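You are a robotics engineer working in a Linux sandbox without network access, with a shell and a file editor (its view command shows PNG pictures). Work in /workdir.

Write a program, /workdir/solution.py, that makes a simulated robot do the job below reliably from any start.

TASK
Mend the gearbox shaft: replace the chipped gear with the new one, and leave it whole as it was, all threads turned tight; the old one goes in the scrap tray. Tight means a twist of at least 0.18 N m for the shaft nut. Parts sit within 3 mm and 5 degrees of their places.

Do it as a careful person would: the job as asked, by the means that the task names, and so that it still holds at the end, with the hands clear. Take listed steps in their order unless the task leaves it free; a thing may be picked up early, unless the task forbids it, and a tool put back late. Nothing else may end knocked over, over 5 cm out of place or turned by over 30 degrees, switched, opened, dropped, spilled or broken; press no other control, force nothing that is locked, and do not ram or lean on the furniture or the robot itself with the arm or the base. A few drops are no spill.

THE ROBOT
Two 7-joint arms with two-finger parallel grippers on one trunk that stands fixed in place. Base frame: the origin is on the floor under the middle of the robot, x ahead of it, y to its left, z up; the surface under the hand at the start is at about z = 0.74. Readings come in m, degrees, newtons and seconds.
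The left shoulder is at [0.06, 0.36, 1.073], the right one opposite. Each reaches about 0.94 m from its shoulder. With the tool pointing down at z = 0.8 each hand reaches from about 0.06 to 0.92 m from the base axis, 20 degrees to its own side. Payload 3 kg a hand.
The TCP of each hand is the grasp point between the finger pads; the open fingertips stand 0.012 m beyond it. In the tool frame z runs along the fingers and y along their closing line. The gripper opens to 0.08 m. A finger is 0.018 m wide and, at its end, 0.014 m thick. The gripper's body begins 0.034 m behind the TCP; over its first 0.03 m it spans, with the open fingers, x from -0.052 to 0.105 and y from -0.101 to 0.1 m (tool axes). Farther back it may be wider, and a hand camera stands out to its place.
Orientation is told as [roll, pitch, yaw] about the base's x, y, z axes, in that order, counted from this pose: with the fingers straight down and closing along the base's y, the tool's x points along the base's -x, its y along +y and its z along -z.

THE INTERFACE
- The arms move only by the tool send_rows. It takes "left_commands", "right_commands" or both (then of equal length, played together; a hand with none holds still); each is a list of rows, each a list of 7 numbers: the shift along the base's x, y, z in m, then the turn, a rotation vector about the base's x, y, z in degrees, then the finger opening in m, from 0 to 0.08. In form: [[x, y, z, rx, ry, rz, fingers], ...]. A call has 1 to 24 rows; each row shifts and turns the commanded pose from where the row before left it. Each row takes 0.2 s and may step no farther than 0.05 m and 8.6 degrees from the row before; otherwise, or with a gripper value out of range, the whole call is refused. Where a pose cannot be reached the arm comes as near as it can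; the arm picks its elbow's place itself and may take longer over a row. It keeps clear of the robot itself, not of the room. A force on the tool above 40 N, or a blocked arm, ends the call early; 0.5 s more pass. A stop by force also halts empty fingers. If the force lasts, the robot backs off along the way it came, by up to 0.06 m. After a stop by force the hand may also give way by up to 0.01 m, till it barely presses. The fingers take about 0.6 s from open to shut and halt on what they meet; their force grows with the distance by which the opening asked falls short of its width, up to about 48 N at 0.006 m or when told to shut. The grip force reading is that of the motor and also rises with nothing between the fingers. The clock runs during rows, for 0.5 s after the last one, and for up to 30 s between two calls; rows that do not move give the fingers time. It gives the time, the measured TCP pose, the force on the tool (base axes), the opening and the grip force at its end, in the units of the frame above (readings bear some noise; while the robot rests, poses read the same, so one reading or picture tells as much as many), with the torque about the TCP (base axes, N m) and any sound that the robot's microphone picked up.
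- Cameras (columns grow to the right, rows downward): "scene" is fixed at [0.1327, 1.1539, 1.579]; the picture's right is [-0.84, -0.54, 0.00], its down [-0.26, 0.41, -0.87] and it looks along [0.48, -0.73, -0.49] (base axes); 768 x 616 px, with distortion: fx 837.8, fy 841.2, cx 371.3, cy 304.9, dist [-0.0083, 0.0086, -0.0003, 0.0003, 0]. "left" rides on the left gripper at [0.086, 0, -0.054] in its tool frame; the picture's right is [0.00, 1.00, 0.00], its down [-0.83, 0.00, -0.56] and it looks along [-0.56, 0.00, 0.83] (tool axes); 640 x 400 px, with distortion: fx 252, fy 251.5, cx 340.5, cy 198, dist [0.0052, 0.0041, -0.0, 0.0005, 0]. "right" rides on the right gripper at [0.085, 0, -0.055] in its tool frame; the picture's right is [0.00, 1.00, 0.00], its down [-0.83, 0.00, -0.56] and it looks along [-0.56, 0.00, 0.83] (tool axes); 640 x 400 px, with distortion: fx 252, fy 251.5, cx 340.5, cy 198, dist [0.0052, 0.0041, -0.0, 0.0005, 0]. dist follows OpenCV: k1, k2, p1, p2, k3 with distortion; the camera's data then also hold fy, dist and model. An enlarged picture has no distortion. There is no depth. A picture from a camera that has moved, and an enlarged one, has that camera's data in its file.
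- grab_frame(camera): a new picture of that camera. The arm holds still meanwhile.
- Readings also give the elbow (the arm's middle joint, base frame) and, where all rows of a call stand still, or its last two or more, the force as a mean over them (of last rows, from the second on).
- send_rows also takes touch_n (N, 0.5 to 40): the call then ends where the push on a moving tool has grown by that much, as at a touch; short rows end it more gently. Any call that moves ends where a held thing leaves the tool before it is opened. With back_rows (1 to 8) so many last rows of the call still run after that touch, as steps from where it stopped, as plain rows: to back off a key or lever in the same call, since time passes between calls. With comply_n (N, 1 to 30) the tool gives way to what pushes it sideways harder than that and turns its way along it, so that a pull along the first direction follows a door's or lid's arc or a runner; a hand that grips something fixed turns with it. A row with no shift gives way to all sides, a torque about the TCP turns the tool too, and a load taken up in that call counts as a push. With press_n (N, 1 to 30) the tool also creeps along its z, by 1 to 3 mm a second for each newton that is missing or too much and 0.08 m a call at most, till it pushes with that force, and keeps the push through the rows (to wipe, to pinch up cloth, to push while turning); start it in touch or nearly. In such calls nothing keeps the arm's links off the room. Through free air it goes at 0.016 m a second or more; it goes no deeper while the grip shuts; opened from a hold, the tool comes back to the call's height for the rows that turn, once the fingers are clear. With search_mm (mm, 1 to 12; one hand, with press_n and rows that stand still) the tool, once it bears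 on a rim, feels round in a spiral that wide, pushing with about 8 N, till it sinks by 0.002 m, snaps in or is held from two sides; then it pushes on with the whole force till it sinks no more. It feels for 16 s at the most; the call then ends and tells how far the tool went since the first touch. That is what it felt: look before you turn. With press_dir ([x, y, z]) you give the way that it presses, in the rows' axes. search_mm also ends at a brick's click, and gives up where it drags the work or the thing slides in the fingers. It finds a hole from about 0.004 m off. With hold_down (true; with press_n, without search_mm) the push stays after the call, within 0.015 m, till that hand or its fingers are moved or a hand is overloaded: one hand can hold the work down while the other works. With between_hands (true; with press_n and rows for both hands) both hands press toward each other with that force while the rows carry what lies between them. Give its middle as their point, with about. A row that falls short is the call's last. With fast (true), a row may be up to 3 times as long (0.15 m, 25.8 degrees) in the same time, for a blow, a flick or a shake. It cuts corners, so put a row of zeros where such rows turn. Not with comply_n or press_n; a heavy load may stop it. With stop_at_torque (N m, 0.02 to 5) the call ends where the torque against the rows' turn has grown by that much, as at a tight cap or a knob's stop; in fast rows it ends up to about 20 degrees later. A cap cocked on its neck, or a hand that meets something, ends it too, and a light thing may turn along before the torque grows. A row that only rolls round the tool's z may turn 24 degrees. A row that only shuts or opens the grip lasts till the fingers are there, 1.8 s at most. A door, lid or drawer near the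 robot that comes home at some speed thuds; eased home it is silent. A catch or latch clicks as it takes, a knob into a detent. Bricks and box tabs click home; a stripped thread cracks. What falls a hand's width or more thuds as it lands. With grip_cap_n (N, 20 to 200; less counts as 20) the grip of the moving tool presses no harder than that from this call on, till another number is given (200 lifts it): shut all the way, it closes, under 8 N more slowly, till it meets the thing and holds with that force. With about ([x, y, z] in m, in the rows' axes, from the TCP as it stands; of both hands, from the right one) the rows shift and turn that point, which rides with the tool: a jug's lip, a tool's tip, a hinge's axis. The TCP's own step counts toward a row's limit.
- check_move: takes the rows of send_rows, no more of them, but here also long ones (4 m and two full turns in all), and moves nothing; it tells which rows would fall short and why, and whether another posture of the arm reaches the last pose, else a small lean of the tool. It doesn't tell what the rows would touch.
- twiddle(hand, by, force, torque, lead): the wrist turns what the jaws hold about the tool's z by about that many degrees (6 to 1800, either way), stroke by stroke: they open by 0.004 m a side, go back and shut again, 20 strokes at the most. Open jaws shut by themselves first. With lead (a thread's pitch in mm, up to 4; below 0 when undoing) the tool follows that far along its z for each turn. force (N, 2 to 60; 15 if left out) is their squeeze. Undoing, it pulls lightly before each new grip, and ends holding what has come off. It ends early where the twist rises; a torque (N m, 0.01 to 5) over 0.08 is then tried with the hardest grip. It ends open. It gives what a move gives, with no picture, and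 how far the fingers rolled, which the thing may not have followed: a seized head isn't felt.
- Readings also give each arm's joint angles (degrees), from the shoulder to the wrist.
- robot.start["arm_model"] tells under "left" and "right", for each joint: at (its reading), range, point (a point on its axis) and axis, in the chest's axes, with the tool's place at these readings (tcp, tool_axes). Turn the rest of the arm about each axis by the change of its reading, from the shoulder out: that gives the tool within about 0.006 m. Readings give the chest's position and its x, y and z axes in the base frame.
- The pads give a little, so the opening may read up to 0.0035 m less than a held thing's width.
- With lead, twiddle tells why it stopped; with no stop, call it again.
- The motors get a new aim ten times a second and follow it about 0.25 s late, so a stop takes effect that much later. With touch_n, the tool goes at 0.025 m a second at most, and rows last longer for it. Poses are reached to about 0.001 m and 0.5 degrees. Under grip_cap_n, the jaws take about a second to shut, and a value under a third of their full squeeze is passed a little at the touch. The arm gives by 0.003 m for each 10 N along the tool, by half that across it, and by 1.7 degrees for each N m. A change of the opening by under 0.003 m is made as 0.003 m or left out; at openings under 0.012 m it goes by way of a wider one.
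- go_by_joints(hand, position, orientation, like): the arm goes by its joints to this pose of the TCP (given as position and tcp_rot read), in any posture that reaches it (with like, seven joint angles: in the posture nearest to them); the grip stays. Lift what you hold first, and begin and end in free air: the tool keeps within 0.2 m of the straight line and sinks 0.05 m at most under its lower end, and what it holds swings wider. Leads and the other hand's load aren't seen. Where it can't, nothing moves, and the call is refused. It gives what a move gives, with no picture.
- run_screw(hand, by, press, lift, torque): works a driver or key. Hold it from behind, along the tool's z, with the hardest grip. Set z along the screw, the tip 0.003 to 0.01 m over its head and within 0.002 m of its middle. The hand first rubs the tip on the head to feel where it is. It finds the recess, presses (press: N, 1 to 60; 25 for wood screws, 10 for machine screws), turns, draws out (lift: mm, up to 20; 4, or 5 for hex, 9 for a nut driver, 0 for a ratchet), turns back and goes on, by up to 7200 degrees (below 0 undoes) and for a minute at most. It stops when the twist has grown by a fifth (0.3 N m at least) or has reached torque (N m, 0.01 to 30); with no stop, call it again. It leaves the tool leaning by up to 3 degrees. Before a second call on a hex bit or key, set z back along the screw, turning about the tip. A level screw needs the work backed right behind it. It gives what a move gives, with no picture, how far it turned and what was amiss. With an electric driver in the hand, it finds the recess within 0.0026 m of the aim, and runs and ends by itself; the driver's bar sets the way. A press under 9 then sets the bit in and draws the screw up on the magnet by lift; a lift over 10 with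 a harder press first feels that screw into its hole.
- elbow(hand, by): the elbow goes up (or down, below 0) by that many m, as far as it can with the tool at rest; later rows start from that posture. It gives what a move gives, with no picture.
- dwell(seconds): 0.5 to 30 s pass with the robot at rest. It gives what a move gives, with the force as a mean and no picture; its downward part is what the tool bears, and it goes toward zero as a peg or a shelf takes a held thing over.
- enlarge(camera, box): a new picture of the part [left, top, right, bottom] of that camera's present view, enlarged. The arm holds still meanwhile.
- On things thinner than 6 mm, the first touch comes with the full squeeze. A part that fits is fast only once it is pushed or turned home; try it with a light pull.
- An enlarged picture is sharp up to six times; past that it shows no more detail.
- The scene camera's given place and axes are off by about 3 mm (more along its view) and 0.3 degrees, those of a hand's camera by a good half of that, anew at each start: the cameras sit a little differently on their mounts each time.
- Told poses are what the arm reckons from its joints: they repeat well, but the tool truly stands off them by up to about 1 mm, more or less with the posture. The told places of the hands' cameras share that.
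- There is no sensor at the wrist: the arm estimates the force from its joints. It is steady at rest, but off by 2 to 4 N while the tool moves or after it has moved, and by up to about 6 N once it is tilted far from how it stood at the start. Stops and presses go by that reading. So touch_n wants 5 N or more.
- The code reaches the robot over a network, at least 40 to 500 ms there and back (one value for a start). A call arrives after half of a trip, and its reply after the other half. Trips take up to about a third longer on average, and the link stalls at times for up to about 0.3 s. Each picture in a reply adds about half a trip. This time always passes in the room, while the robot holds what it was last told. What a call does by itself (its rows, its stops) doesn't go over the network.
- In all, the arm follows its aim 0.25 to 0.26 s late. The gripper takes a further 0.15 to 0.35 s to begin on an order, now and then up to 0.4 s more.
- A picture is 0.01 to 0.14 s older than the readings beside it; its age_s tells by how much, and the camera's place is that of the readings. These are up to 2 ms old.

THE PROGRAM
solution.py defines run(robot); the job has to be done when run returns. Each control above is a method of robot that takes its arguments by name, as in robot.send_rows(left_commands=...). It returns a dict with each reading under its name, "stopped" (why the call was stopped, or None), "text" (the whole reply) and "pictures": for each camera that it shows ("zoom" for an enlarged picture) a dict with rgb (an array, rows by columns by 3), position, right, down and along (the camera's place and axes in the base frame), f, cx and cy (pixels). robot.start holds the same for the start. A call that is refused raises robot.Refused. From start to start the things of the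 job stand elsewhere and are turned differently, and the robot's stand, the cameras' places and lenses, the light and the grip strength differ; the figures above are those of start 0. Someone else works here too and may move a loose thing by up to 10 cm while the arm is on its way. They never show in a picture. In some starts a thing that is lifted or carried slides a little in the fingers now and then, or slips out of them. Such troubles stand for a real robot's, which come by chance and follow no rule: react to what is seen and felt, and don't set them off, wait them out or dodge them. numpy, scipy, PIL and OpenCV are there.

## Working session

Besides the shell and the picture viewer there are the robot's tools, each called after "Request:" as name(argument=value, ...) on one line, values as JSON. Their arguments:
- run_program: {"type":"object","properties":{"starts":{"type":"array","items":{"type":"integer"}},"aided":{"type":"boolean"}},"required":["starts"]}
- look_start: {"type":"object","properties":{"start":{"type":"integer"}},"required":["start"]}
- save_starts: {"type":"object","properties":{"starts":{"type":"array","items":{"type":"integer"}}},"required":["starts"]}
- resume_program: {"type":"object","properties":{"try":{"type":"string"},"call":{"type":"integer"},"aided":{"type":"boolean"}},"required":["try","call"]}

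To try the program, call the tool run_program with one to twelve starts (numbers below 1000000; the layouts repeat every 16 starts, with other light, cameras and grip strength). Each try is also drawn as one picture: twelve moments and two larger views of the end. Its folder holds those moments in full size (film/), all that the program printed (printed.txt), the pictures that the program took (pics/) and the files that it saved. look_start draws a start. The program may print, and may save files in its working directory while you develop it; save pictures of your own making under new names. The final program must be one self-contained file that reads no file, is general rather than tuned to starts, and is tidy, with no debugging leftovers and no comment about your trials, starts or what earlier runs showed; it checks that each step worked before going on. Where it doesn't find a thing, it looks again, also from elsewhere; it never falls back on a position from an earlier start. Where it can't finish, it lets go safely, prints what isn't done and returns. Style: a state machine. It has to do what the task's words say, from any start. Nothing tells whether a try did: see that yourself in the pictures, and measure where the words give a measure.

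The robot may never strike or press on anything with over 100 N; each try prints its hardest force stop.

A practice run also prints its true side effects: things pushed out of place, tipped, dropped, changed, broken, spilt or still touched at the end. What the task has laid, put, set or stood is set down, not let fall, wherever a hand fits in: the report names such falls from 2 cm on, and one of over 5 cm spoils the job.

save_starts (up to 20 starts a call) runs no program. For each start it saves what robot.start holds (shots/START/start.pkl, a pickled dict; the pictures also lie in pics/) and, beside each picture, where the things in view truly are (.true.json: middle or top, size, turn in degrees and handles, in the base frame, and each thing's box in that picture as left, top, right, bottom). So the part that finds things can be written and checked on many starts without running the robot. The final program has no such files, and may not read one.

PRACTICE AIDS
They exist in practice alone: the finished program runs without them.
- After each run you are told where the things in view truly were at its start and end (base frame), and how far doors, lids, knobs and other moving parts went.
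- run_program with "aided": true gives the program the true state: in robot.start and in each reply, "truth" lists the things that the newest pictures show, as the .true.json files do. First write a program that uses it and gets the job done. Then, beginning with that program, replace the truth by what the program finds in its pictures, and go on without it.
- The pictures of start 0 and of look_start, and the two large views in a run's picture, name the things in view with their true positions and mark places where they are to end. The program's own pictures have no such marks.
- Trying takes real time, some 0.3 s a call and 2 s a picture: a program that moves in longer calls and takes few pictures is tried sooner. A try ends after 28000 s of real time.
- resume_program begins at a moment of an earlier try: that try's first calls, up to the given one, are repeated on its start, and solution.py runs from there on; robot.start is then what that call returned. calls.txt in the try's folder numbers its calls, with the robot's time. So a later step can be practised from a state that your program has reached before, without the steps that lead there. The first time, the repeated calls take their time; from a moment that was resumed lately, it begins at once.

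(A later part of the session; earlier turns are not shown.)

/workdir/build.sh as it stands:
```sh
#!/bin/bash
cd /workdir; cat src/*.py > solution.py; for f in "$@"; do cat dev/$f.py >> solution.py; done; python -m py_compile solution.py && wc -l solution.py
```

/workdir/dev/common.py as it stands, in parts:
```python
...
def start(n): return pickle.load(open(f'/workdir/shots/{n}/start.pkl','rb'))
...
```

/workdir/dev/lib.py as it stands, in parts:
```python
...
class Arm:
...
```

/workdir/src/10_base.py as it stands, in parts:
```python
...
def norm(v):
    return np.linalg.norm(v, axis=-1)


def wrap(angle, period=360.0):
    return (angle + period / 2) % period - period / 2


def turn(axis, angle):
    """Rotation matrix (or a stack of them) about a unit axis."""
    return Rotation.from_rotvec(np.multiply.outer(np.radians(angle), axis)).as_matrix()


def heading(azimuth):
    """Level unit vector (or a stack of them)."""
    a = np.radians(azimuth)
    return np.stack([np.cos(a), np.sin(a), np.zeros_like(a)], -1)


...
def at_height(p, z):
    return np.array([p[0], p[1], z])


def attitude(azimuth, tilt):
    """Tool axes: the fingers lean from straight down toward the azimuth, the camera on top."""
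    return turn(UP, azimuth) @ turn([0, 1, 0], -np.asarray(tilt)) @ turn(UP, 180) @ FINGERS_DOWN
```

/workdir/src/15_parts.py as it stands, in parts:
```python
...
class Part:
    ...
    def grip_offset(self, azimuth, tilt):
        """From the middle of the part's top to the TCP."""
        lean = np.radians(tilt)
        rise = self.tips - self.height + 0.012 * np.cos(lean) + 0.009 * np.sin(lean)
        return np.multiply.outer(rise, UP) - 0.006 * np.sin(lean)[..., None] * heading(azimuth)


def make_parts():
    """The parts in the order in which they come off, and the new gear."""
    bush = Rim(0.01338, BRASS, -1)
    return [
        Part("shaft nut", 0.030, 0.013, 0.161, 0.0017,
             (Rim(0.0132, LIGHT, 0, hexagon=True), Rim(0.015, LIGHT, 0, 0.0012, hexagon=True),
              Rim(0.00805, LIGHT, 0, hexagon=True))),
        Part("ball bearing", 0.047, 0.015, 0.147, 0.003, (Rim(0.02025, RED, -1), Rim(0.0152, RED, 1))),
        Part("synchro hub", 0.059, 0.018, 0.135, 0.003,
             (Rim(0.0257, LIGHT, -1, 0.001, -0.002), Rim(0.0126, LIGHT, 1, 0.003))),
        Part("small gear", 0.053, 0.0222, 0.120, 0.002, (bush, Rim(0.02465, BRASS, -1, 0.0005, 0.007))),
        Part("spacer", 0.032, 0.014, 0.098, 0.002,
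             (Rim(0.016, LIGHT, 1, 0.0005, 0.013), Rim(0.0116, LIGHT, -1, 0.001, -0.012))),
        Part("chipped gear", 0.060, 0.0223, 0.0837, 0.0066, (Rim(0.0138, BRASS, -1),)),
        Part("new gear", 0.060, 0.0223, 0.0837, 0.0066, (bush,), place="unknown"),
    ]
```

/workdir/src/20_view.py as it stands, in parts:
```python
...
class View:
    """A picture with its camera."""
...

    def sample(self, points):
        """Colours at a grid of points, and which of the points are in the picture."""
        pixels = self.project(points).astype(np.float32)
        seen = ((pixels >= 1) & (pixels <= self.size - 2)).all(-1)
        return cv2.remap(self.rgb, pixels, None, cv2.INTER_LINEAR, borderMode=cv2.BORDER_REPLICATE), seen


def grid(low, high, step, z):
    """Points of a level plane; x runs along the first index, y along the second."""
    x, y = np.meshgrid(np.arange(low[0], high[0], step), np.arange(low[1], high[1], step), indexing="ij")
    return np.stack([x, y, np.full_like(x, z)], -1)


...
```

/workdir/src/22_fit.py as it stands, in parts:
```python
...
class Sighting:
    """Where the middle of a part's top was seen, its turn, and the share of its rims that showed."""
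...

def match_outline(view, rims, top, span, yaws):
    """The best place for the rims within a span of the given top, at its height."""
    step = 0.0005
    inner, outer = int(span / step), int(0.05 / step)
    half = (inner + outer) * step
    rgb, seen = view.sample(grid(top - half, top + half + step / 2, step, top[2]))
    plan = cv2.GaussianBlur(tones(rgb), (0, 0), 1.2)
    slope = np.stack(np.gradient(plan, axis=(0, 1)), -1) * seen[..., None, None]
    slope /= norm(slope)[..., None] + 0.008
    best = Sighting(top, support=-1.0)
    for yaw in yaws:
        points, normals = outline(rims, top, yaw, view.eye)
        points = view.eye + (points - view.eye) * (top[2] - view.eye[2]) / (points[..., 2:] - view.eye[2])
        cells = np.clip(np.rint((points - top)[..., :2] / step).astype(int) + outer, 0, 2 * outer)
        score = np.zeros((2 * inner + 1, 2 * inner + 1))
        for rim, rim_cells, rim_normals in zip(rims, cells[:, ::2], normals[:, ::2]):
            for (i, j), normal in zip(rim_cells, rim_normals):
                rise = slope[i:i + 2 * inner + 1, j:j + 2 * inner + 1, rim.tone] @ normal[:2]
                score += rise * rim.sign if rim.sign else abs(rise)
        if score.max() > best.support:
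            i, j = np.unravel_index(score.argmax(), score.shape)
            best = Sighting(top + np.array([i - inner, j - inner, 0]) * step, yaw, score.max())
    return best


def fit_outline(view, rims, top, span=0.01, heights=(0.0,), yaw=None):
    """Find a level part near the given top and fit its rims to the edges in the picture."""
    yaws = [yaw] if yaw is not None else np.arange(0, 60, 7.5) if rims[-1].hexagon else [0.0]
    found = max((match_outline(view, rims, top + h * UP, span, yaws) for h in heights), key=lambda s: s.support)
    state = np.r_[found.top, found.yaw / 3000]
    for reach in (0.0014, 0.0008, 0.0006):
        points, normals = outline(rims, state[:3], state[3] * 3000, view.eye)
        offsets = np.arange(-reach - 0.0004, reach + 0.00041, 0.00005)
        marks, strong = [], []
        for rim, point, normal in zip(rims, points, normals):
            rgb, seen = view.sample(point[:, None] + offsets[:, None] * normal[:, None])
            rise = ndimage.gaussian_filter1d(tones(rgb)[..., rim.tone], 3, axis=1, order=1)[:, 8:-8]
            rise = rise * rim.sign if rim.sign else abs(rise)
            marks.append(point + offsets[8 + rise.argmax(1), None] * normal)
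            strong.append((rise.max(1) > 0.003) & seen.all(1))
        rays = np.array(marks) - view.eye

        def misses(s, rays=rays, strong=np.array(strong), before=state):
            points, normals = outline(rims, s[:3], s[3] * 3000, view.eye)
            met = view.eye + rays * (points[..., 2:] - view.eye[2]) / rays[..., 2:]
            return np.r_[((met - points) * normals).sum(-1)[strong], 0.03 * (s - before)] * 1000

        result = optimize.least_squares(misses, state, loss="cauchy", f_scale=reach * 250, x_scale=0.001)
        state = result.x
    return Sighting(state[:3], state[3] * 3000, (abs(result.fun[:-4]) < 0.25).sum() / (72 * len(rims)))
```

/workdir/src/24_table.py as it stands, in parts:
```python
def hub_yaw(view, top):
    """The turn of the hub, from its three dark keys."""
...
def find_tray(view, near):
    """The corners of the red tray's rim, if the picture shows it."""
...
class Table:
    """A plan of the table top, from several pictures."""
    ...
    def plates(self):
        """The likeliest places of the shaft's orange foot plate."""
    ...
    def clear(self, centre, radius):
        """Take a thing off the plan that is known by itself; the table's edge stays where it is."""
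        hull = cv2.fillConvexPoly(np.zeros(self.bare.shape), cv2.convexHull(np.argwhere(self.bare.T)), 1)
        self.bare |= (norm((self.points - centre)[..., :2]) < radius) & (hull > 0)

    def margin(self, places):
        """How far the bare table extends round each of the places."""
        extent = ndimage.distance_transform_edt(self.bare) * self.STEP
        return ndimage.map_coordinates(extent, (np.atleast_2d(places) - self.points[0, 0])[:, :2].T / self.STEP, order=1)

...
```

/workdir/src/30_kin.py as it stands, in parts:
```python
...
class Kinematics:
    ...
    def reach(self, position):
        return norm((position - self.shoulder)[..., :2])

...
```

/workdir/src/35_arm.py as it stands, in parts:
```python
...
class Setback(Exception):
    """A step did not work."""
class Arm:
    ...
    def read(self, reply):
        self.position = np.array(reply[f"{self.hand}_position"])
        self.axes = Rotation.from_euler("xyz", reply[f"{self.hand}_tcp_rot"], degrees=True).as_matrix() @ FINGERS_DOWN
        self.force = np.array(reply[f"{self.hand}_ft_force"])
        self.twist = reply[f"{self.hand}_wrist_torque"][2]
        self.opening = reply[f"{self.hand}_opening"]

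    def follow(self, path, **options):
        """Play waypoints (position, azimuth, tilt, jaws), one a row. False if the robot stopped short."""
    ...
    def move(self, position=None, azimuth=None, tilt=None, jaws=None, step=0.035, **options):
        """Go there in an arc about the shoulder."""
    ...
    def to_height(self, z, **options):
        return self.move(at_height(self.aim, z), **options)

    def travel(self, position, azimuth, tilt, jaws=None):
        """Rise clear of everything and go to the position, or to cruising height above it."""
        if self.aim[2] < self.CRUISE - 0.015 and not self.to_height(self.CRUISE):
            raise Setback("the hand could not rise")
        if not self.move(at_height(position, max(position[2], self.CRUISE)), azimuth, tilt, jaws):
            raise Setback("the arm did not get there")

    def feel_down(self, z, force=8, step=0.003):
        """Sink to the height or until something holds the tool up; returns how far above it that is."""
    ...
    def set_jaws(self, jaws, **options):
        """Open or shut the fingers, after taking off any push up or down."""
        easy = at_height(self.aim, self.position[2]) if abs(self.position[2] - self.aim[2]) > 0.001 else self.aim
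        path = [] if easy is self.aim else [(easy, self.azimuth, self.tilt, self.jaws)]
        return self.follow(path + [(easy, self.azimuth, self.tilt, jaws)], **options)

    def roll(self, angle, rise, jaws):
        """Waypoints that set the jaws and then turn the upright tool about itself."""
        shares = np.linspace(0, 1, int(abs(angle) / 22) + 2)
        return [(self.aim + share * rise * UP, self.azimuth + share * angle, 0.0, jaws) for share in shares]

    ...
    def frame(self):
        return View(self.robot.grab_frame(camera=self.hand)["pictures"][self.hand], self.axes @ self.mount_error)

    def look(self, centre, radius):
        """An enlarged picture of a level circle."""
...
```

View /workdir/v/a.png

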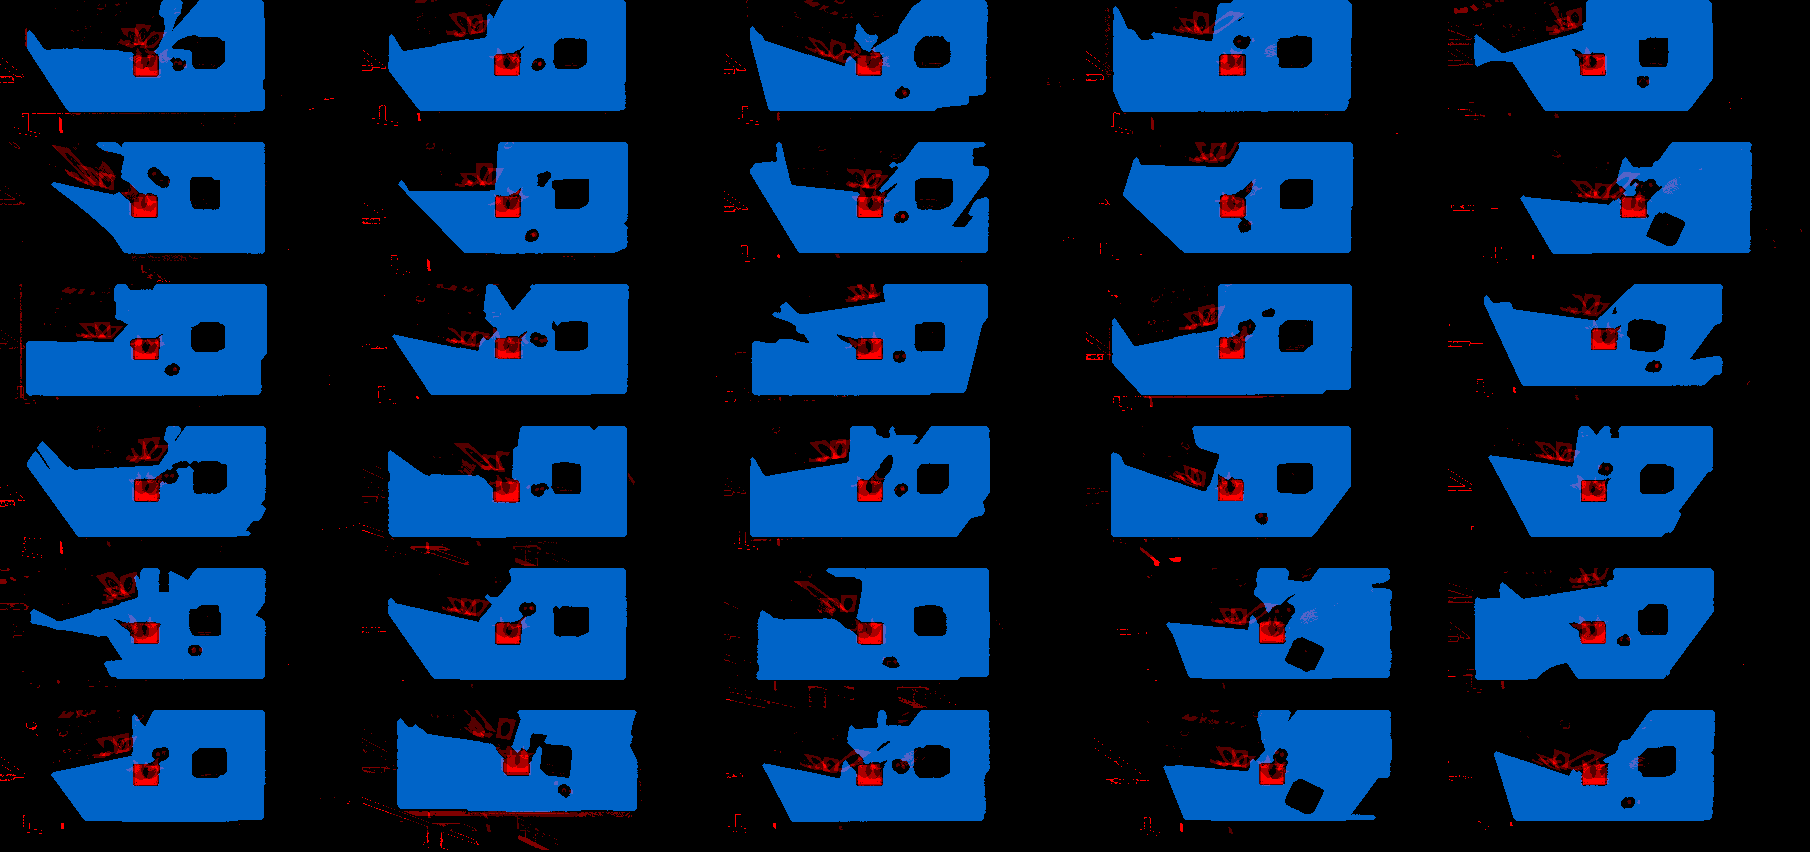

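```bash
cd /workdir; sed -i 's/Part("shaft nut", 0.030, 0.013, 0.161, 0.0017,/Part("shaft nut", 0.030, 0.013, 0.161, 0.0027,/' src/15_parts.py; cat > src/40_job.py <<'E'
# ----------------------------------------------------------------------------------- the job

LEAN = 42.0             # the gripper's body passes beside the shaft at this tilt
TILTS = tuple(np.arange(0.0, LEAN + 1, 3.0))
PITCH = 0.0015
SAFE_GAP = 0.011
TIGHT = 0.35            # N m, well over the 0.18 asked for, as the reading is rough


@dataclass
class Grip:
    arm: Arm
    azimuth: float
    tilt: float
    offset: np.ndarray      # from the middle of the part's top to the TCP
    merit: float = 0.0


class Job:
    """Each state is a method that does one step, checks it, and returns the name of the next state."""
    STATES = ("survey", "sight", "choose", "search", "unscrew", "pull_off", "park", "scrap", "fetch", "drag",
              "slide_on", "press", "screw", "recover", "give_up", "finish")

    def __init__(self, robot):
        self.robot = robot
        self.arms = [Arm(robot, "left"), Arm(robot, "right")]
        self.main = None        # the arm that works at the shaft
        self.parts = make_parts()
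        self.nut, self.bearing, self.hub, self.small, self.spacer, self.old, self.new = self.parts
        self.part = None        # the one that the present state deals with
        self.held = None        # its Grip, while it is in a hand
        self.table = self.tray = self.shaft = self.spline_yaw = None
        self.tight = False
        self.setbacks = 0

    def run(self):
        state = "survey"
        while state:
            try:
                state = getattr(self, state)()
            except (Setback, self.robot.Refused) as trouble:
                print(f"{state}: {trouble}")
                self.setbacks += 1
                if state in ("give_up", "finish"):
                    return
                state = "recover" if self.setbacks < 15 and self.tray is not None else "give_up"

    # ---- what is where

    def seat(self, part):
        return at_height(self.shaft, TABLE + part.seat)

    def seated(self, part):
        return part.place == "shaft" and part.top[2] - self.seat(part)[2] < 0.002

    @property
    def work_azimuth(self):
        return self.main.model.bearing(self.shaft) + 10 * self.main.side

    def posts(self):
        """Everything that stands in the way of the present part, as upright cylinders."""
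        x, y, _ = self.shaft
        posts = [(x, y, r, TABLE + h) for r, h in ((0.008, 0.163), (0.012, 0.147), (0.03, 0.069), (0.036, 0.049))]
        posts += [(x + dx, y + dy, 0.012, TABLE + 0.008)
                  for dx in np.linspace(-0.045, 0.045, 5) for dy in np.linspace(-0.05, 0.05, 5)]
        posts += [(*p.top[:2], p.width / 2, p.top[2]) for p in self.parts
                  if p is not self.part and p.place in ("shaft", "table", "tray")]
        for a, b in zip(self.tray, np.roll(self.tray, 1, axis=0)):
            posts += [(*p[:2], 0.004, p[2]) for p in np.linspace(a, b, 12)]
        return posts + self.table.posts()

    def use(self, arm):
        for other in self.arms:
            if other is not arm:
                other.rest()
        return arm

    def overlook(self, point):
        near = self.main and self.main.model.reach(point) < 0.87
        arm = self.use(self.main if near else min(self.arms, key=lambda a: a.model.reach(point)))
        arm.overlook(point)
        return arm

    def tiles(self, first):
        """Places from which the whole table is seen closely, beginning with the given one."""
        rest = grid((0.66, -0.6), (0.9, 0.81), 0.2, TABLE).reshape(-1, 3)
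        rest = [p for p in rest if self.table.bare[norm(self.table.points - p) < 0.08].any()]
        return [at_height(first, TABLE)] + sorted(rest, key=lambda p: norm(p - first))

    def locate_tray(self, near):
        for tile in self.tiles(near):
            corners = find_tray(self.overlook(tile).frame(), tile)
            if corners is not None and norm((corners.mean(0) - tile)[:2]) > 0.04:
                corners = find_tray(self.overlook(corners.mean(0)).frame(), tile)
            if corners is not None:
                self.tray = corners
                return
        raise Setback("the scrap tray is not to be seen")

    def note(self, view, seen):
        """Record a sighting of the present part."""
        self.part.top = seen.top
        self.part.yaw = hub_yaw(view, seen.top) if self.part is self.hub else seen.yaw

    def look_at_shaft(self, heights=(0.0, 0.006)):
        """Whether the present part is on the shaft."""
        arm, part = self.use(self.main), self.part
        arm.travel(self.shaft - 0.022 * heading(self.work_azimuth), self.work_azimuth, LEAN, 0.08)
        view = arm.look(self.seat(part), 0.05)
        seen = fit_outline(view, part.rims, self.seat(part), 0.005, heights)
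        if seen.support < 0.35:
            return False
        self.note(view, seen)
        part.place = "shaft"
        return True

    def look_in_hand(self):
        """Check that the part is still held, and see how it sits in the fingers now."""
        arm, part = self.held.arm, self.part
        self.check_hold()
        view = arm.look(arm.position - self.held.offset, 0.042)
        seen = fit_outline(view, part.rims, arm.position - self.held.offset, 0.008, (0.0, -0.004, -0.008),
                           arm.azimuth + 90 if part is self.nut else None)
        if seen.support > 0.3:
            self.note(view, seen)
            self.held.offset = arm.position - seen.top

    def check_hold(self):
        if not -0.009 < self.held.arm.opening - self.part.width < 0.004:
            raise Setback(f"the {self.part.name} is not in the fingers")

    # ---- planning

    def best_grip(self, top, uses, phase=None, opening=None, hook=0, least=SAFE_GAP):
        """The roomiest way to have the fingers at the present part when its top is there, or None.

        uses holds pairs of an arm and its allowed tilts. phase fixes the azimuth to a sixth of a turn.
        With hook (1 or -1), that finger's tip is in the bore.
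        """
        best, posts = None, self.posts()
        for arm, tilts in uses:
            bearing = arm.model.bearing(top)
            swings = np.arange(-20.0, 121, 10)
            if phase is not None:
                swings = wrap(arm.side * (phase - bearing), 60) + np.arange(0, 121, 60)
            swing, tilt = (a.ravel() for a in np.meshgrid(swings, tilts))
            azimuth = bearing + arm.side * swing
            offset = self.part.grip_offset(azimuth, tilt)
            if hook:
                offset = -0.002 * UP - attitude(azimuth, tilt) @ [-0.004, hook * 0.047, 0.01]
            room = arm.model.room(top + offset, azimuth, tilt, opening or self.part.gape, posts)
            merit = np.where(room > least, np.minimum(room, 0.025) - 5e-5 * abs(swing - 10), -1)
            i = merit.argmax()
            if merit[i] > (best.merit if best else -1):
                best = Grip(arm, azimuth[i], tilt[i], offset[i], merit[i])
        return best

    def tray_grip(self, uses):
        top = at_height(self.tray.mean(0), TABLE + 0.004 + self.part.height)
        return top, self.best_grip(top, uses, opening=self.part.width + 0.006, least=0.003)

    def free_spot(self, then=None):
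        """A place for the held part, where an arm and tilt named by then can take it up again."""
        part, held = self.part, self.held
        spots = grid((0.5, -0.8), (1.0, 0.8), 0.015, TABLE + part.height).reshape(-1, 3)
        spots = spots[self.table.margin(spots) > 0.06]
        others = [(p.top, 0.105) for p in self.parts if p.place == "table"]
        for centre, distance in others + [(self.shaft, 0.15), (self.tray.mean(0), 0.145)]:
            spots = spots[norm((spots - centre)[:, :2]) > distance]
        posts = self.posts()
        for arm, tilt in [(held.arm, held.tilt)] + ([then] if then else []):
            if len(spots):
                azimuths, tilts = arm.model.bearing(spots) + 10 * arm.side, np.full(len(spots), tilt)
                places = spots + part.grip_offset(azimuths, tilts)
                spots = spots[arm.model.room(places, azimuths, tilts, part.gape, posts) > SAFE_GAP + 0.004]
        if not len(spots):
            raise Setback(f"there is no room to set the {part.name} down")
        between_arms = self.main.side * (spots - self.shaft)[:, 1] < 0
        return spots[(norm(spots - self.shaft) + 0.3 * (between_arms != bool(then))).argmin()]

    # ---- handling

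    def grasp(self, grip, top):
        """Sink round the present part from above and shut the fingers on it."""
        arm, part, place = grip.arm, self.part, top + grip.offset
        arm.move(at_height(place, arm.aim[2]), grip.azimuth, grip.tilt, part.gape)
        if arm.feel_down(place[2], step=0.005) > 0.003:
            raise Setback(f"the fingers met something above the {part.name}")
        arm.set_jaws(0.0)
        part.place, self.held = "hand", grip
        self.check_hold()

    def carry(self, top, azimuth):
        """Bring the held part above the place."""
        held = self.held
        held.offset = turn(UP, azimuth - held.arm.azimuth) @ held.offset
        held.arm.travel(at_height(top + held.offset, TABLE), azimuth, held.tilt)
        self.check_hold()

    def set_down(self, top, azimuth, place="table"):
        arm, part = self.held.arm, self.part
        self.carry(top, azimuth)
        arm.to_height(top[2] + self.held.offset[2] + 0.04)
        self.look_in_hand()
        goal = top + self.held.offset
        arm.move(at_height(goal, arm.aim[2]))
        gap = arm.feel_down(goal[2] - 0.003, step=0.004)
        self.check_hold()
        if gap > 0.009:
            raise Setback(f"something is in the way under the {part.name}")
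        arm.set_jaws(part.gape if place == "table" else part.width + 0.006)
        part.place, part.top, self.held = place, top, None
        arm.to_height(arm.CRUISE)

    def set_aside(self, then=None):
        spot = self.free_spot(then)
        self.set_down(spot, self.held.arm.model.bearing(spot) + 10 * self.held.arm.side)

    def stroke(self, way):
        """The longest turn by whole flats of the nut that the wrist has room for."""
        middle = self.main.model.bearing(self.shaft) + 135 * self.main.side
        return way * 60 * ((way * (middle - self.main.azimuth) + 150) // 60)

    def grasp_nut(self, way):
        """Take the nut on the shaft from above, with the wrist wound back for turning it that way."""
        arm = self.main
        azimuth = self.work_azimuth + wrap(self.nut.yaw + 90 - self.work_azimuth, 60)
        arm.travel(self.shaft, azimuth, 0.0, self.nut.gape)
        arm.follow(arm.roll(self.stroke(-way), 0.0, self.nut.gape))
        grip = Grip(arm, arm.azimuth, 0.0, self.nut.grip_offset(arm.azimuth, 0.0))
        self.grasp(grip, at_height(self.shaft, self.nut.top[2]))

    def regrip_nut(self, way):
        arm = self.main
        height = max(self.nut.top[2], self.seat(self.nut)[2]) + self.nut.grip_offset(0.0, 0.0)[2]
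        arm.move(at_height(self.shaft, height), jaws=0.046)
        arm.follow(arm.roll(self.stroke(-way), 0.0, 0.046)[1:])
        arm.move(jaws=0.0)
        self.check_hold()

    # ---- states

    def survey(self):
        """Map the table and find the shaft and the tray."""
        views = [View(picture) for picture in self.robot.start["pictures"].values()]
        for x in (0.78, 0.66):
            views += [self.overlook(np.array([x, y, TABLE])).frame() for y in (-0.15, 0.5)]
            for plate in Table(views).plates():
                arm, top = self.overlook(plate), plate + self.bearing.seat * UP
                seen = fit_outline(arm.look(top, 0.06), self.bearing.rims[:1], top, 0.035)
                if seen.support > 0.4:
                    self.shaft, self.table = seen.top, Table(views + [arm.frame()])
                    self.locate_tray(np.array([x, -0.15, TABLE]))
                    self.table.clear(self.shaft, 0.085)
                    self.table.clear(self.tray.mean(0), 0.1)
                    self.main = min(self.arms, key=lambda a: a.model.reach(self.shaft))
                    return "sight"
        raise Setback("the shaft is not to be seen")

    def sight(self):
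        """See the bearing from several sides: that gives the shaft's axis and the camera's true place."""
        arm, rows, sightings = self.use(self.main), [], []
        for swing, tilt in ((200, 0.0), (110, 0.0), (20, 0.0), (0, LEAN)):
            arm.travel(self.shaft, arm.azimuth, 0.0, 0.08)
            arm.follow(arm.roll(self.work_azimuth + swing * arm.side - arm.azimuth, 0.0, 0.08))
            arm.move(tilt=tilt)
            seen = fit_outline(arm.look(self.shaft, 0.04), self.bearing.rims[:1], self.shaft)
            if seen.support > 0.3:
                weight = 2 if tilt else 1
                rows.append(weight * np.c_[np.eye(3), -arm.axes])
                sightings.append(weight * (seen.top - arm.axes @ arm.mount_error))
        if len(rows) < 3:
            raise Setback("the bearing is not clearly seen")
        rows.append([[0, 0, 1, 0, 0, 0]])
        sightings.append([TABLE + self.bearing.seat])
        solution = np.linalg.lstsq(np.vstack(rows), np.concatenate(sightings), rcond=None)[0]
        self.shaft, arm.mount_error = solution[:3], solution[3:]
        for part in self.parts:
            part.top = self.seat(part)
        return "choose"

    def choose(self):
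        """Decide from where the parts are what comes next."""
        for self.part in self.parts:
            if self.part.place == "unknown":
                return "search"
        if self.old.place != "tray":
            self.part = next(p for p in self.parts if p.place in ("hand", "shaft") or p is self.old)
            if self.part.place == "shaft":
                return "unscrew" if self.part is self.nut else "pull_off"
            if self.part.place == "hand":
                return "scrap" if self.part is self.old else "park"
            return "fetch"
        for self.part in (self.new, self.spacer, self.small, self.hub, self.bearing, self.nut):
            if self.part.place != "shaft":
                return "slide_on" if self.part.place == "hand" else "fetch"
            if self.part is self.nut and not self.tight:
                return "screw"
            if not self.seated(self.part):
                return {self.bearing: "press", self.nut: "unscrew"}.get(self.part, "pull_off")
        return "finish"

    def search(self):
        """Find the present part on the table."""
        part = self.part
        known = [p.top for p in self.parts if p.place in ("table", "tray")] + [self.shaft]
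        for tile in self.tiles(part.top):
            arm, top = self.overlook(tile), tile + part.height * UP
            view = arm.look(top, 0.15)
            seen = fit_outline(view, part.rims, top, 0.13, avoid=known)
            if seen.support > 0.3:
                view = arm.look(seen.top, 0.07)
                seen = fit_outline(view, part.rims, view.onto(seen.top, top[2]))
            if seen.support > 0.4 and abs(seen.top[2] - top[2]) < 0.02:
                seen.top = view.onto(seen.top, top[2])
                self.note(view, seen)
                part.place = "table"
                self.table.clear(part.top, 0.045)
                return "choose"
        print(f"the {part.name} is not to be found")
        return "give_up"

    def unscrew(self):
        """Turn the nut stroke by stroke until a light pull lifts it."""
        arm, nut, self.tight = self.main, self.nut, False
        if not self.look_at_shaft():
            raise Setback("the nut is not seen on the shaft")
        self.grasp_nut(1)
        for _ in range(20):
            angle = self.stroke(1)
            if not arm.follow(arm.roll(angle, PITCH * angle / 360, 0.0)[1:]):
                raise Setback("the nut does not turn")
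            nut.top = nut.top + PITCH * angle / 360 * UP
            before = arm.position[2]
            arm.to_height(before + 0.004)
            self.check_hold()
            if arm.position[2] - before > 0.003 and arm.to_height(arm.CRUISE - 0.01, step=0.005, touch_n=12):
                self.check_hold()
                return "choose"
            self.regrip_nut(1)
        raise Setback("the nut does not come off")

    def pull_off(self):
        """Draw the topmost part up off the shaft."""
        arm, part = self.main, self.part
        if not self.look_at_shaft((0.0, 0.006, part.top[2] - self.seat(part)[2])):
            raise Setback(f"the {part.name} is not seen on the shaft")
        if part is self.hub and self.spline_yaw is None:
            self.spline_yaw = part.yaw
        top = self.seat(part) if self.seated(part) else part.top
        self.grasp(Grip(arm, self.work_azimuth, LEAN, part.grip_offset(self.work_azimuth, LEAN)), top)
        for _ in range(3):
            lifted = arm.to_height(arm.CRUISE, step=0.005, touch_n=35 if part is self.bearing else 20)
            self.check_hold()
            if lifted:
                return "choose"
        raise Setback(f"the {part.name} sticks on the shaft")

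    def park(self):
        self.set_aside()
        return "choose"

    def scrap(self):
        """Set the chipped gear into the tray, or down where it can be taken so that it gets there."""
        top, grip = self.tray_grip([(self.held.arm, [self.held.tilt])])
        if grip:
            self.set_down(top, grip.azimuth, "tray")
            return "choose"
        _, grip = self.tray_grip([(arm, TILTS) for arm in self.arms])
        if not grip:
            raise Setback("the scrap tray is out of reach")
        self.set_aside((grip.arm, grip.tilt))
        return "choose"

    def fetch(self):
        """Pick the present part up from the table, by way of a handier place if need be."""
        part = self.part
        if part is self.old:
            goal = self.tray_grip([(arm, TILTS) for arm in self.arms])[1]
            then = goal.arm, goal.tilt
        else:
            then = self.main, 0.0 if part is self.nut else LEAN
        for _ in range(3):
            flats = part.yaw + 90 if part is self.nut else None
            splines = self.work_azimuth + part.yaw - self.spline_yaw if part is self.hub else flats
            direct = self.best_grip(part.top, [(then[0], then[1:])], splines)
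            grip = direct or self.best_grip(part.top, [(arm, TILTS) for arm in self.arms], flats)
            if not grip:
                return "drag"
            if self.approach(grip):
                break
        self.grasp(grip, part.top)
        grip.arm.to_height(grip.arm.CRUISE)
        self.check_hold()
        if not direct:
            self.set_aside(then)
        return "choose"

    def approach(self, grip):
        """Hover over the present part and look at it. True if it lies as the grip was planned for."""
        arm, part = self.use(grip.arm), self.part
        hover, expected, yaw = part.top + grip.offset + 0.04 * UP, part.top, part.yaw
        if norm(arm.aim - hover) > 0.03 or abs(arm.azimuth - grip.azimuth) > 15:
            arm.travel(hover, grip.azimuth, grip.tilt, 0.08)
        arm.move(hover, grip.azimuth, grip.tilt, step=0.025)
        view = arm.look(part.top, 0.055)
        seen = fit_outline(view, part.rims, part.top, 0.02)
        if seen.support < 0.35:
            raise Setback(f"the {part.name} is not where it was")
        seen.top = view.onto(seen.top, expected[2])
        self.note(view, seen)
        turned = part in (self.nut, self.hub) and abs(wrap(part.yaw - yaw, 60)) > 2
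        return norm(part.top - expected) < 0.004 and not turned

    def drag(self):
        """Hook a fingertip into the bore and draw the part to where the fingers get round it."""
        part = self.part
        hooks = [self.best_grip(part.top, [(arm, TILTS) for arm in self.arms], opening=0.08, hook=side, least=0.005)
                 for side in (1, -1)]
        if not any(hooks):
            raise Setback(f"the {part.name} is out of reach")
        grip = max(filter(None, hooks), key=lambda g: g.merit)
        arm = grip.arm
        self.approach(grip)
        place = part.top + grip.offset
        arm.move(at_height(place, arm.aim[2]))
        if arm.feel_down(place[2]) > 0.002:
            raise Setback(f"the fingertip missed the bore of the {part.name}")
        way = at_height(grip.offset, 0) / norm(grip.offset[:2]) * 0.06 - 0.02 * heading(arm.model.bearing(place))
        arm.move(place + way, step=0.005, touch_n=12)
        part.top = at_height(arm.position - grip.offset, part.top[2]) - 0.06 * way
        arm.move(arm.aim - 0.06 * way)
        arm.to_height(arm.CRUISE)
        return "fetch"

    def slide_on(self):
        """Lower the held part over the shaft as far as it slides."""
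        arm, part = self.main, self.part
        azimuth = self.work_azimuth
        self.carry(self.shaft, azimuth)
        if part is self.nut:
            self.held.offset = turn(UP, self.stroke(1)) @ self.held.offset
            arm.follow(arm.roll(self.stroke(1), 0.0, 0.0))
        stand = {self.bearing: 0.0115, self.nut: 0.0105}.get(part, 0.0)
        for _ in range(4):
            arm.to_height(TABLE + 0.169 + part.height + self.held.offset[2], step=0.005)
            self.look_in_hand()
            twist = wrap(self.spline_yaw - part.yaw, 60) if part is self.hub else 0.0
            self.held.offset = turn(UP, twist) @ self.held.offset
            goal = self.seat(part) + self.held.offset + stand * UP
            arm.move(at_height(goal, arm.aim[2]), arm.azimuth + twist)
            gap = arm.feel_down(goal[2] - 0.004) - 0.004
            self.check_hold()
            if gap < 0.002:
                break
        else:
            raise Setback(f"the {part.name} does not go onto the shaft")
        part.top = arm.position - self.held.offset
        if part is self.nut:
            return "screw"
        arm.set_jaws(part.gape)
        part.place, self.held = "shaft", None
        arm.to_height(arm.CRUISE, step=0.015)
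        if not self.look_at_shaft((stand, stand + 0.006)):
            raise Setback(f"the {part.name} is not seen on the shaft")
        return "choose"

    def press(self):
        """Push the bearing home with the fingertips, one on each side of the thread."""
        arm = self.main
        arm.travel(self.shaft, self.work_azimuth + 20 * arm.side, 0.0, 0.022)
        arm.to_height(self.seat(self.bearing)[2] + 0.012 - 0.019, step=0.003, touch_n=33)
        arm.to_height(arm.CRUISE, step=0.015)
        if not self.look_at_shaft() or not self.seated(self.bearing):
            raise Setback("the bearing is not home")
        return "choose"

    def screw(self):
        """Run the nut down and turn it tight."""
        arm, nut = self.main, self.nut
        if nut.place == "shaft":
            self.grasp_nut(-1)
        arm.to_height(arm.position[2] - 0.0015)
        for _ in range(22):
            angle, before = self.stroke(-1), arm.position[2]
            ran = arm.follow(arm.roll(angle, PITCH * angle / 360, 0.0)[1:], stop_at_torque=TIGHT)
            self.check_hold()
            nut.top = nut.top + (arm.position[2] - before) * UP
            if not ran and self.tighten():
                break
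            self.regrip_nut(-1)
        else:
            raise Setback("the nut does not come tight")
        arm.set_jaws(nut.gape)
        nut.place, self.held, self.tight = "shaft", None, True
        arm.to_height(arm.CRUISE, step=0.015)
        if not self.look_at_shaft() or not self.seated(nut):
            raise Setback("the nut is tight but not down")
        return "choose"

    def tighten(self):
        """Turn on in small steps; True once the nut holds against enough twist."""
        arm = self.main
        arm.move(azimuth=arm.azimuth + 0.5)
        slack = max(arm.twist, 0.0)
        for _ in range(8):
            arm.move(azimuth=arm.azimuth - 1.2)
            if arm.twist - slack > TIGHT:
                return True
        return False

    def recover(self):
        """Free the hand and find out where the present part is."""
        part = self.part
        if part is None:
            return "sight"
        if self.held and self.held.arm.opening > part.width - 0.009:
            arm = self.held.arm
            if arm.to_height(arm.CRUISE, step=0.005, touch_n=12):
                self.set_aside()
                return "choose"
        if self.held:
            part.top = self.held.arm.position
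        for arm in self.arms:
            if arm.aim[2] < arm.CRUISE + 0.01:
                arm.set_jaws(part.gape)
                arm.to_height(arm.CRUISE, step=0.01)
        part.place, self.held = "unknown", None
        self.look_at_shaft(np.arange(0, 0.165 + part.height - part.seat, 0.006))
        return "choose"

    def give_up(self):
        """Put down what is held and tell what is left to do."""
        undone = [f"the {p.name} is not in its place" for p in self.parts
                  if p is not self.old and (p.top is None or not self.seated(p))]
        undone += ["the chipped gear is not in the scrap tray"] * (self.old.place != "tray")
        undone += ["the nut has not been tightened"] * (not self.tight)
        print("Not done: " + "; ".join(undone))
        if self.held:
            self.held.arm.feel_down(TABLE + 0.014, step=0.005)
            self.held.arm.set_jaws(self.part.gape)
        return "finish"

    def finish(self):
        for arm in self.arms:
            arm.rest()


def run(robot):
    Job(robot).run()
E
python - <<'E'
import re
p='/workdir/src/22_fit.py';s=open(p).read()
s=s.replace("def match_outline(view, rims, top, span, yaws):","def match_outline(view, rims, top, span, yaws, avoid):")
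s=s.replace("""        if score.max() > best.support:
            i, j = np.unravel_index(score.argmax(), score.shape)
            best = Sighting(top + np.array([i - inner, j - inner, 0]) * step, yaw, score.max())
""","""        for place in avoid:
            score[norm((centres - place)[..., :2]) < 0.025] = 0
        if score.max() > best.support:
            best = Sighting(centres.reshape(-1, 3)[score.argmax()], yaw, score.max())
""")
s=s.replace("""    rgb, seen = view.sample(grid(top - half, top + half + step / 2, step, top[2]))
""","""    plane = grid(top - half, top + half + step / 2, step, top[2])
    centres = plane[outer:-outer, outer:-outer]
    rgb, seen = view.sample(plane)
""")
s=s.replace("heights=(0.0,), yaw=None):","heights=(0.0,), yaw=None, avoid=()):")
s=s.replace("""    found = max((match_outline(view, rims, top + h * UP, span, yaws) for h in heights), key=lambda s: s.support)
""","""    matches = [match_outline(view, rims, top + h * UP, span, yaws, avoid) for h in heights]
    found = max(matches, key=lambda s: s.support)
""")
open(p,'w').write(s)
p='/workdir/src/20_view.py';s=open(p).read()
s=s.replace("""    def sample(self""","""    def onto(self, point, z):
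        \"\"\"Where the line of sight through the point has that height.\"\"\"
        return self.eye + (point - self.eye) * (z - self.eye[2]) / (point[..., 2:] - self.eye[2])

    def sample(self""")
open(p,'w').write(s)
E
./build.sh hooks
```

```text
1124 solution.py
```

Request:
run_program(starts=[0], aided=true)

```text
start 0: the program ran to its end; ended at 108 s after 69 calls; force stops 0; side effects: none; picture: runs/015_start0/film.png
truly, at the start (base frame, m): large gear middle [0.77, 0.17, 0.778], turned -90.0 degrees; synchro hub middle [0.77, 0.17, 0.795], turned -90.0 degrees; brass synchro ring middle [0.77, 0.17, 0.805], turned -90.0 degrees; new gear middle [0.766, 0.011, 0.751], turned -121.0 degrees; black spacer middle [0.77, 0.17, 0.831], turned -90.0 degrees; small gear middle [0.77, 0.17, 0.849], turned -90.0 degrees; synchro hub middle [0.77, 0.17, 0.866], turned -90.0 degrees; ball bearing middle [0.77, 0.17, 0.88], turned -90.0 degrees; shaft nut middle [0.77, 0.17, 0.895], turned -90.0 degrees; chipped gear middle [0.77, 0.17, 0.813], turned -90.0 degrees; scrap tray top [0.82, -0.13, 0.744], turned -90.0 degrees; scrap tray middle [0.82, -0.13, 0.755], turned -90.0 degrees
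truly, at the end (base frame, m): large gear middle [0.77, 0.17, 0.778], turned -90.0 degrees; brass synchro ring middle [0.77, 0.17, 0.785], turned -90.0 degrees; synchro hub middle [0.77, 0.17, 0.795], turned -90.0 degrees; brass synchro ring middle [0.77, 0.17, 0.805], turned -90.0 degrees; new gear middle [0.766, 0.011, 0.751], turned -121.0 degrees; black spacer middle [0.77, 0.17, 0.831], turned -90.0 degrees; small gear middle [0.77, 0.17, 0.849], turned -90.0 degrees; synchro hub middle [0.77, 0.17, 0.866], turned -90.0 degrees; ball bearing middle [0.77, 0.17, 0.88], turned -90.0 degrees; shaft nut middle [0.77, 0.17, 0.895], turned -90.0 degrees; chipped gear middle [0.77, 0.17, 0.813], turned -90.0 degrees; scrap tray top [0.82, -0.13, 0.744], turned -90.0 degrees; top left locker door middle [0.804, -0.651, 1.357], turned to 0.0 degrees (shut 0.0, open 105.0)
truly, parts that move: top left locker door turns from 0 (shut) to 105 (open) degrees: 0 at the start, 0 to 0 on the way, 0 at the end
the new gear is not to be found
Not done: the new gear is not in its place; the chipped gear is not in the scrap tray; the nut has not been tightened
calls 69 sim 108 real 63
```

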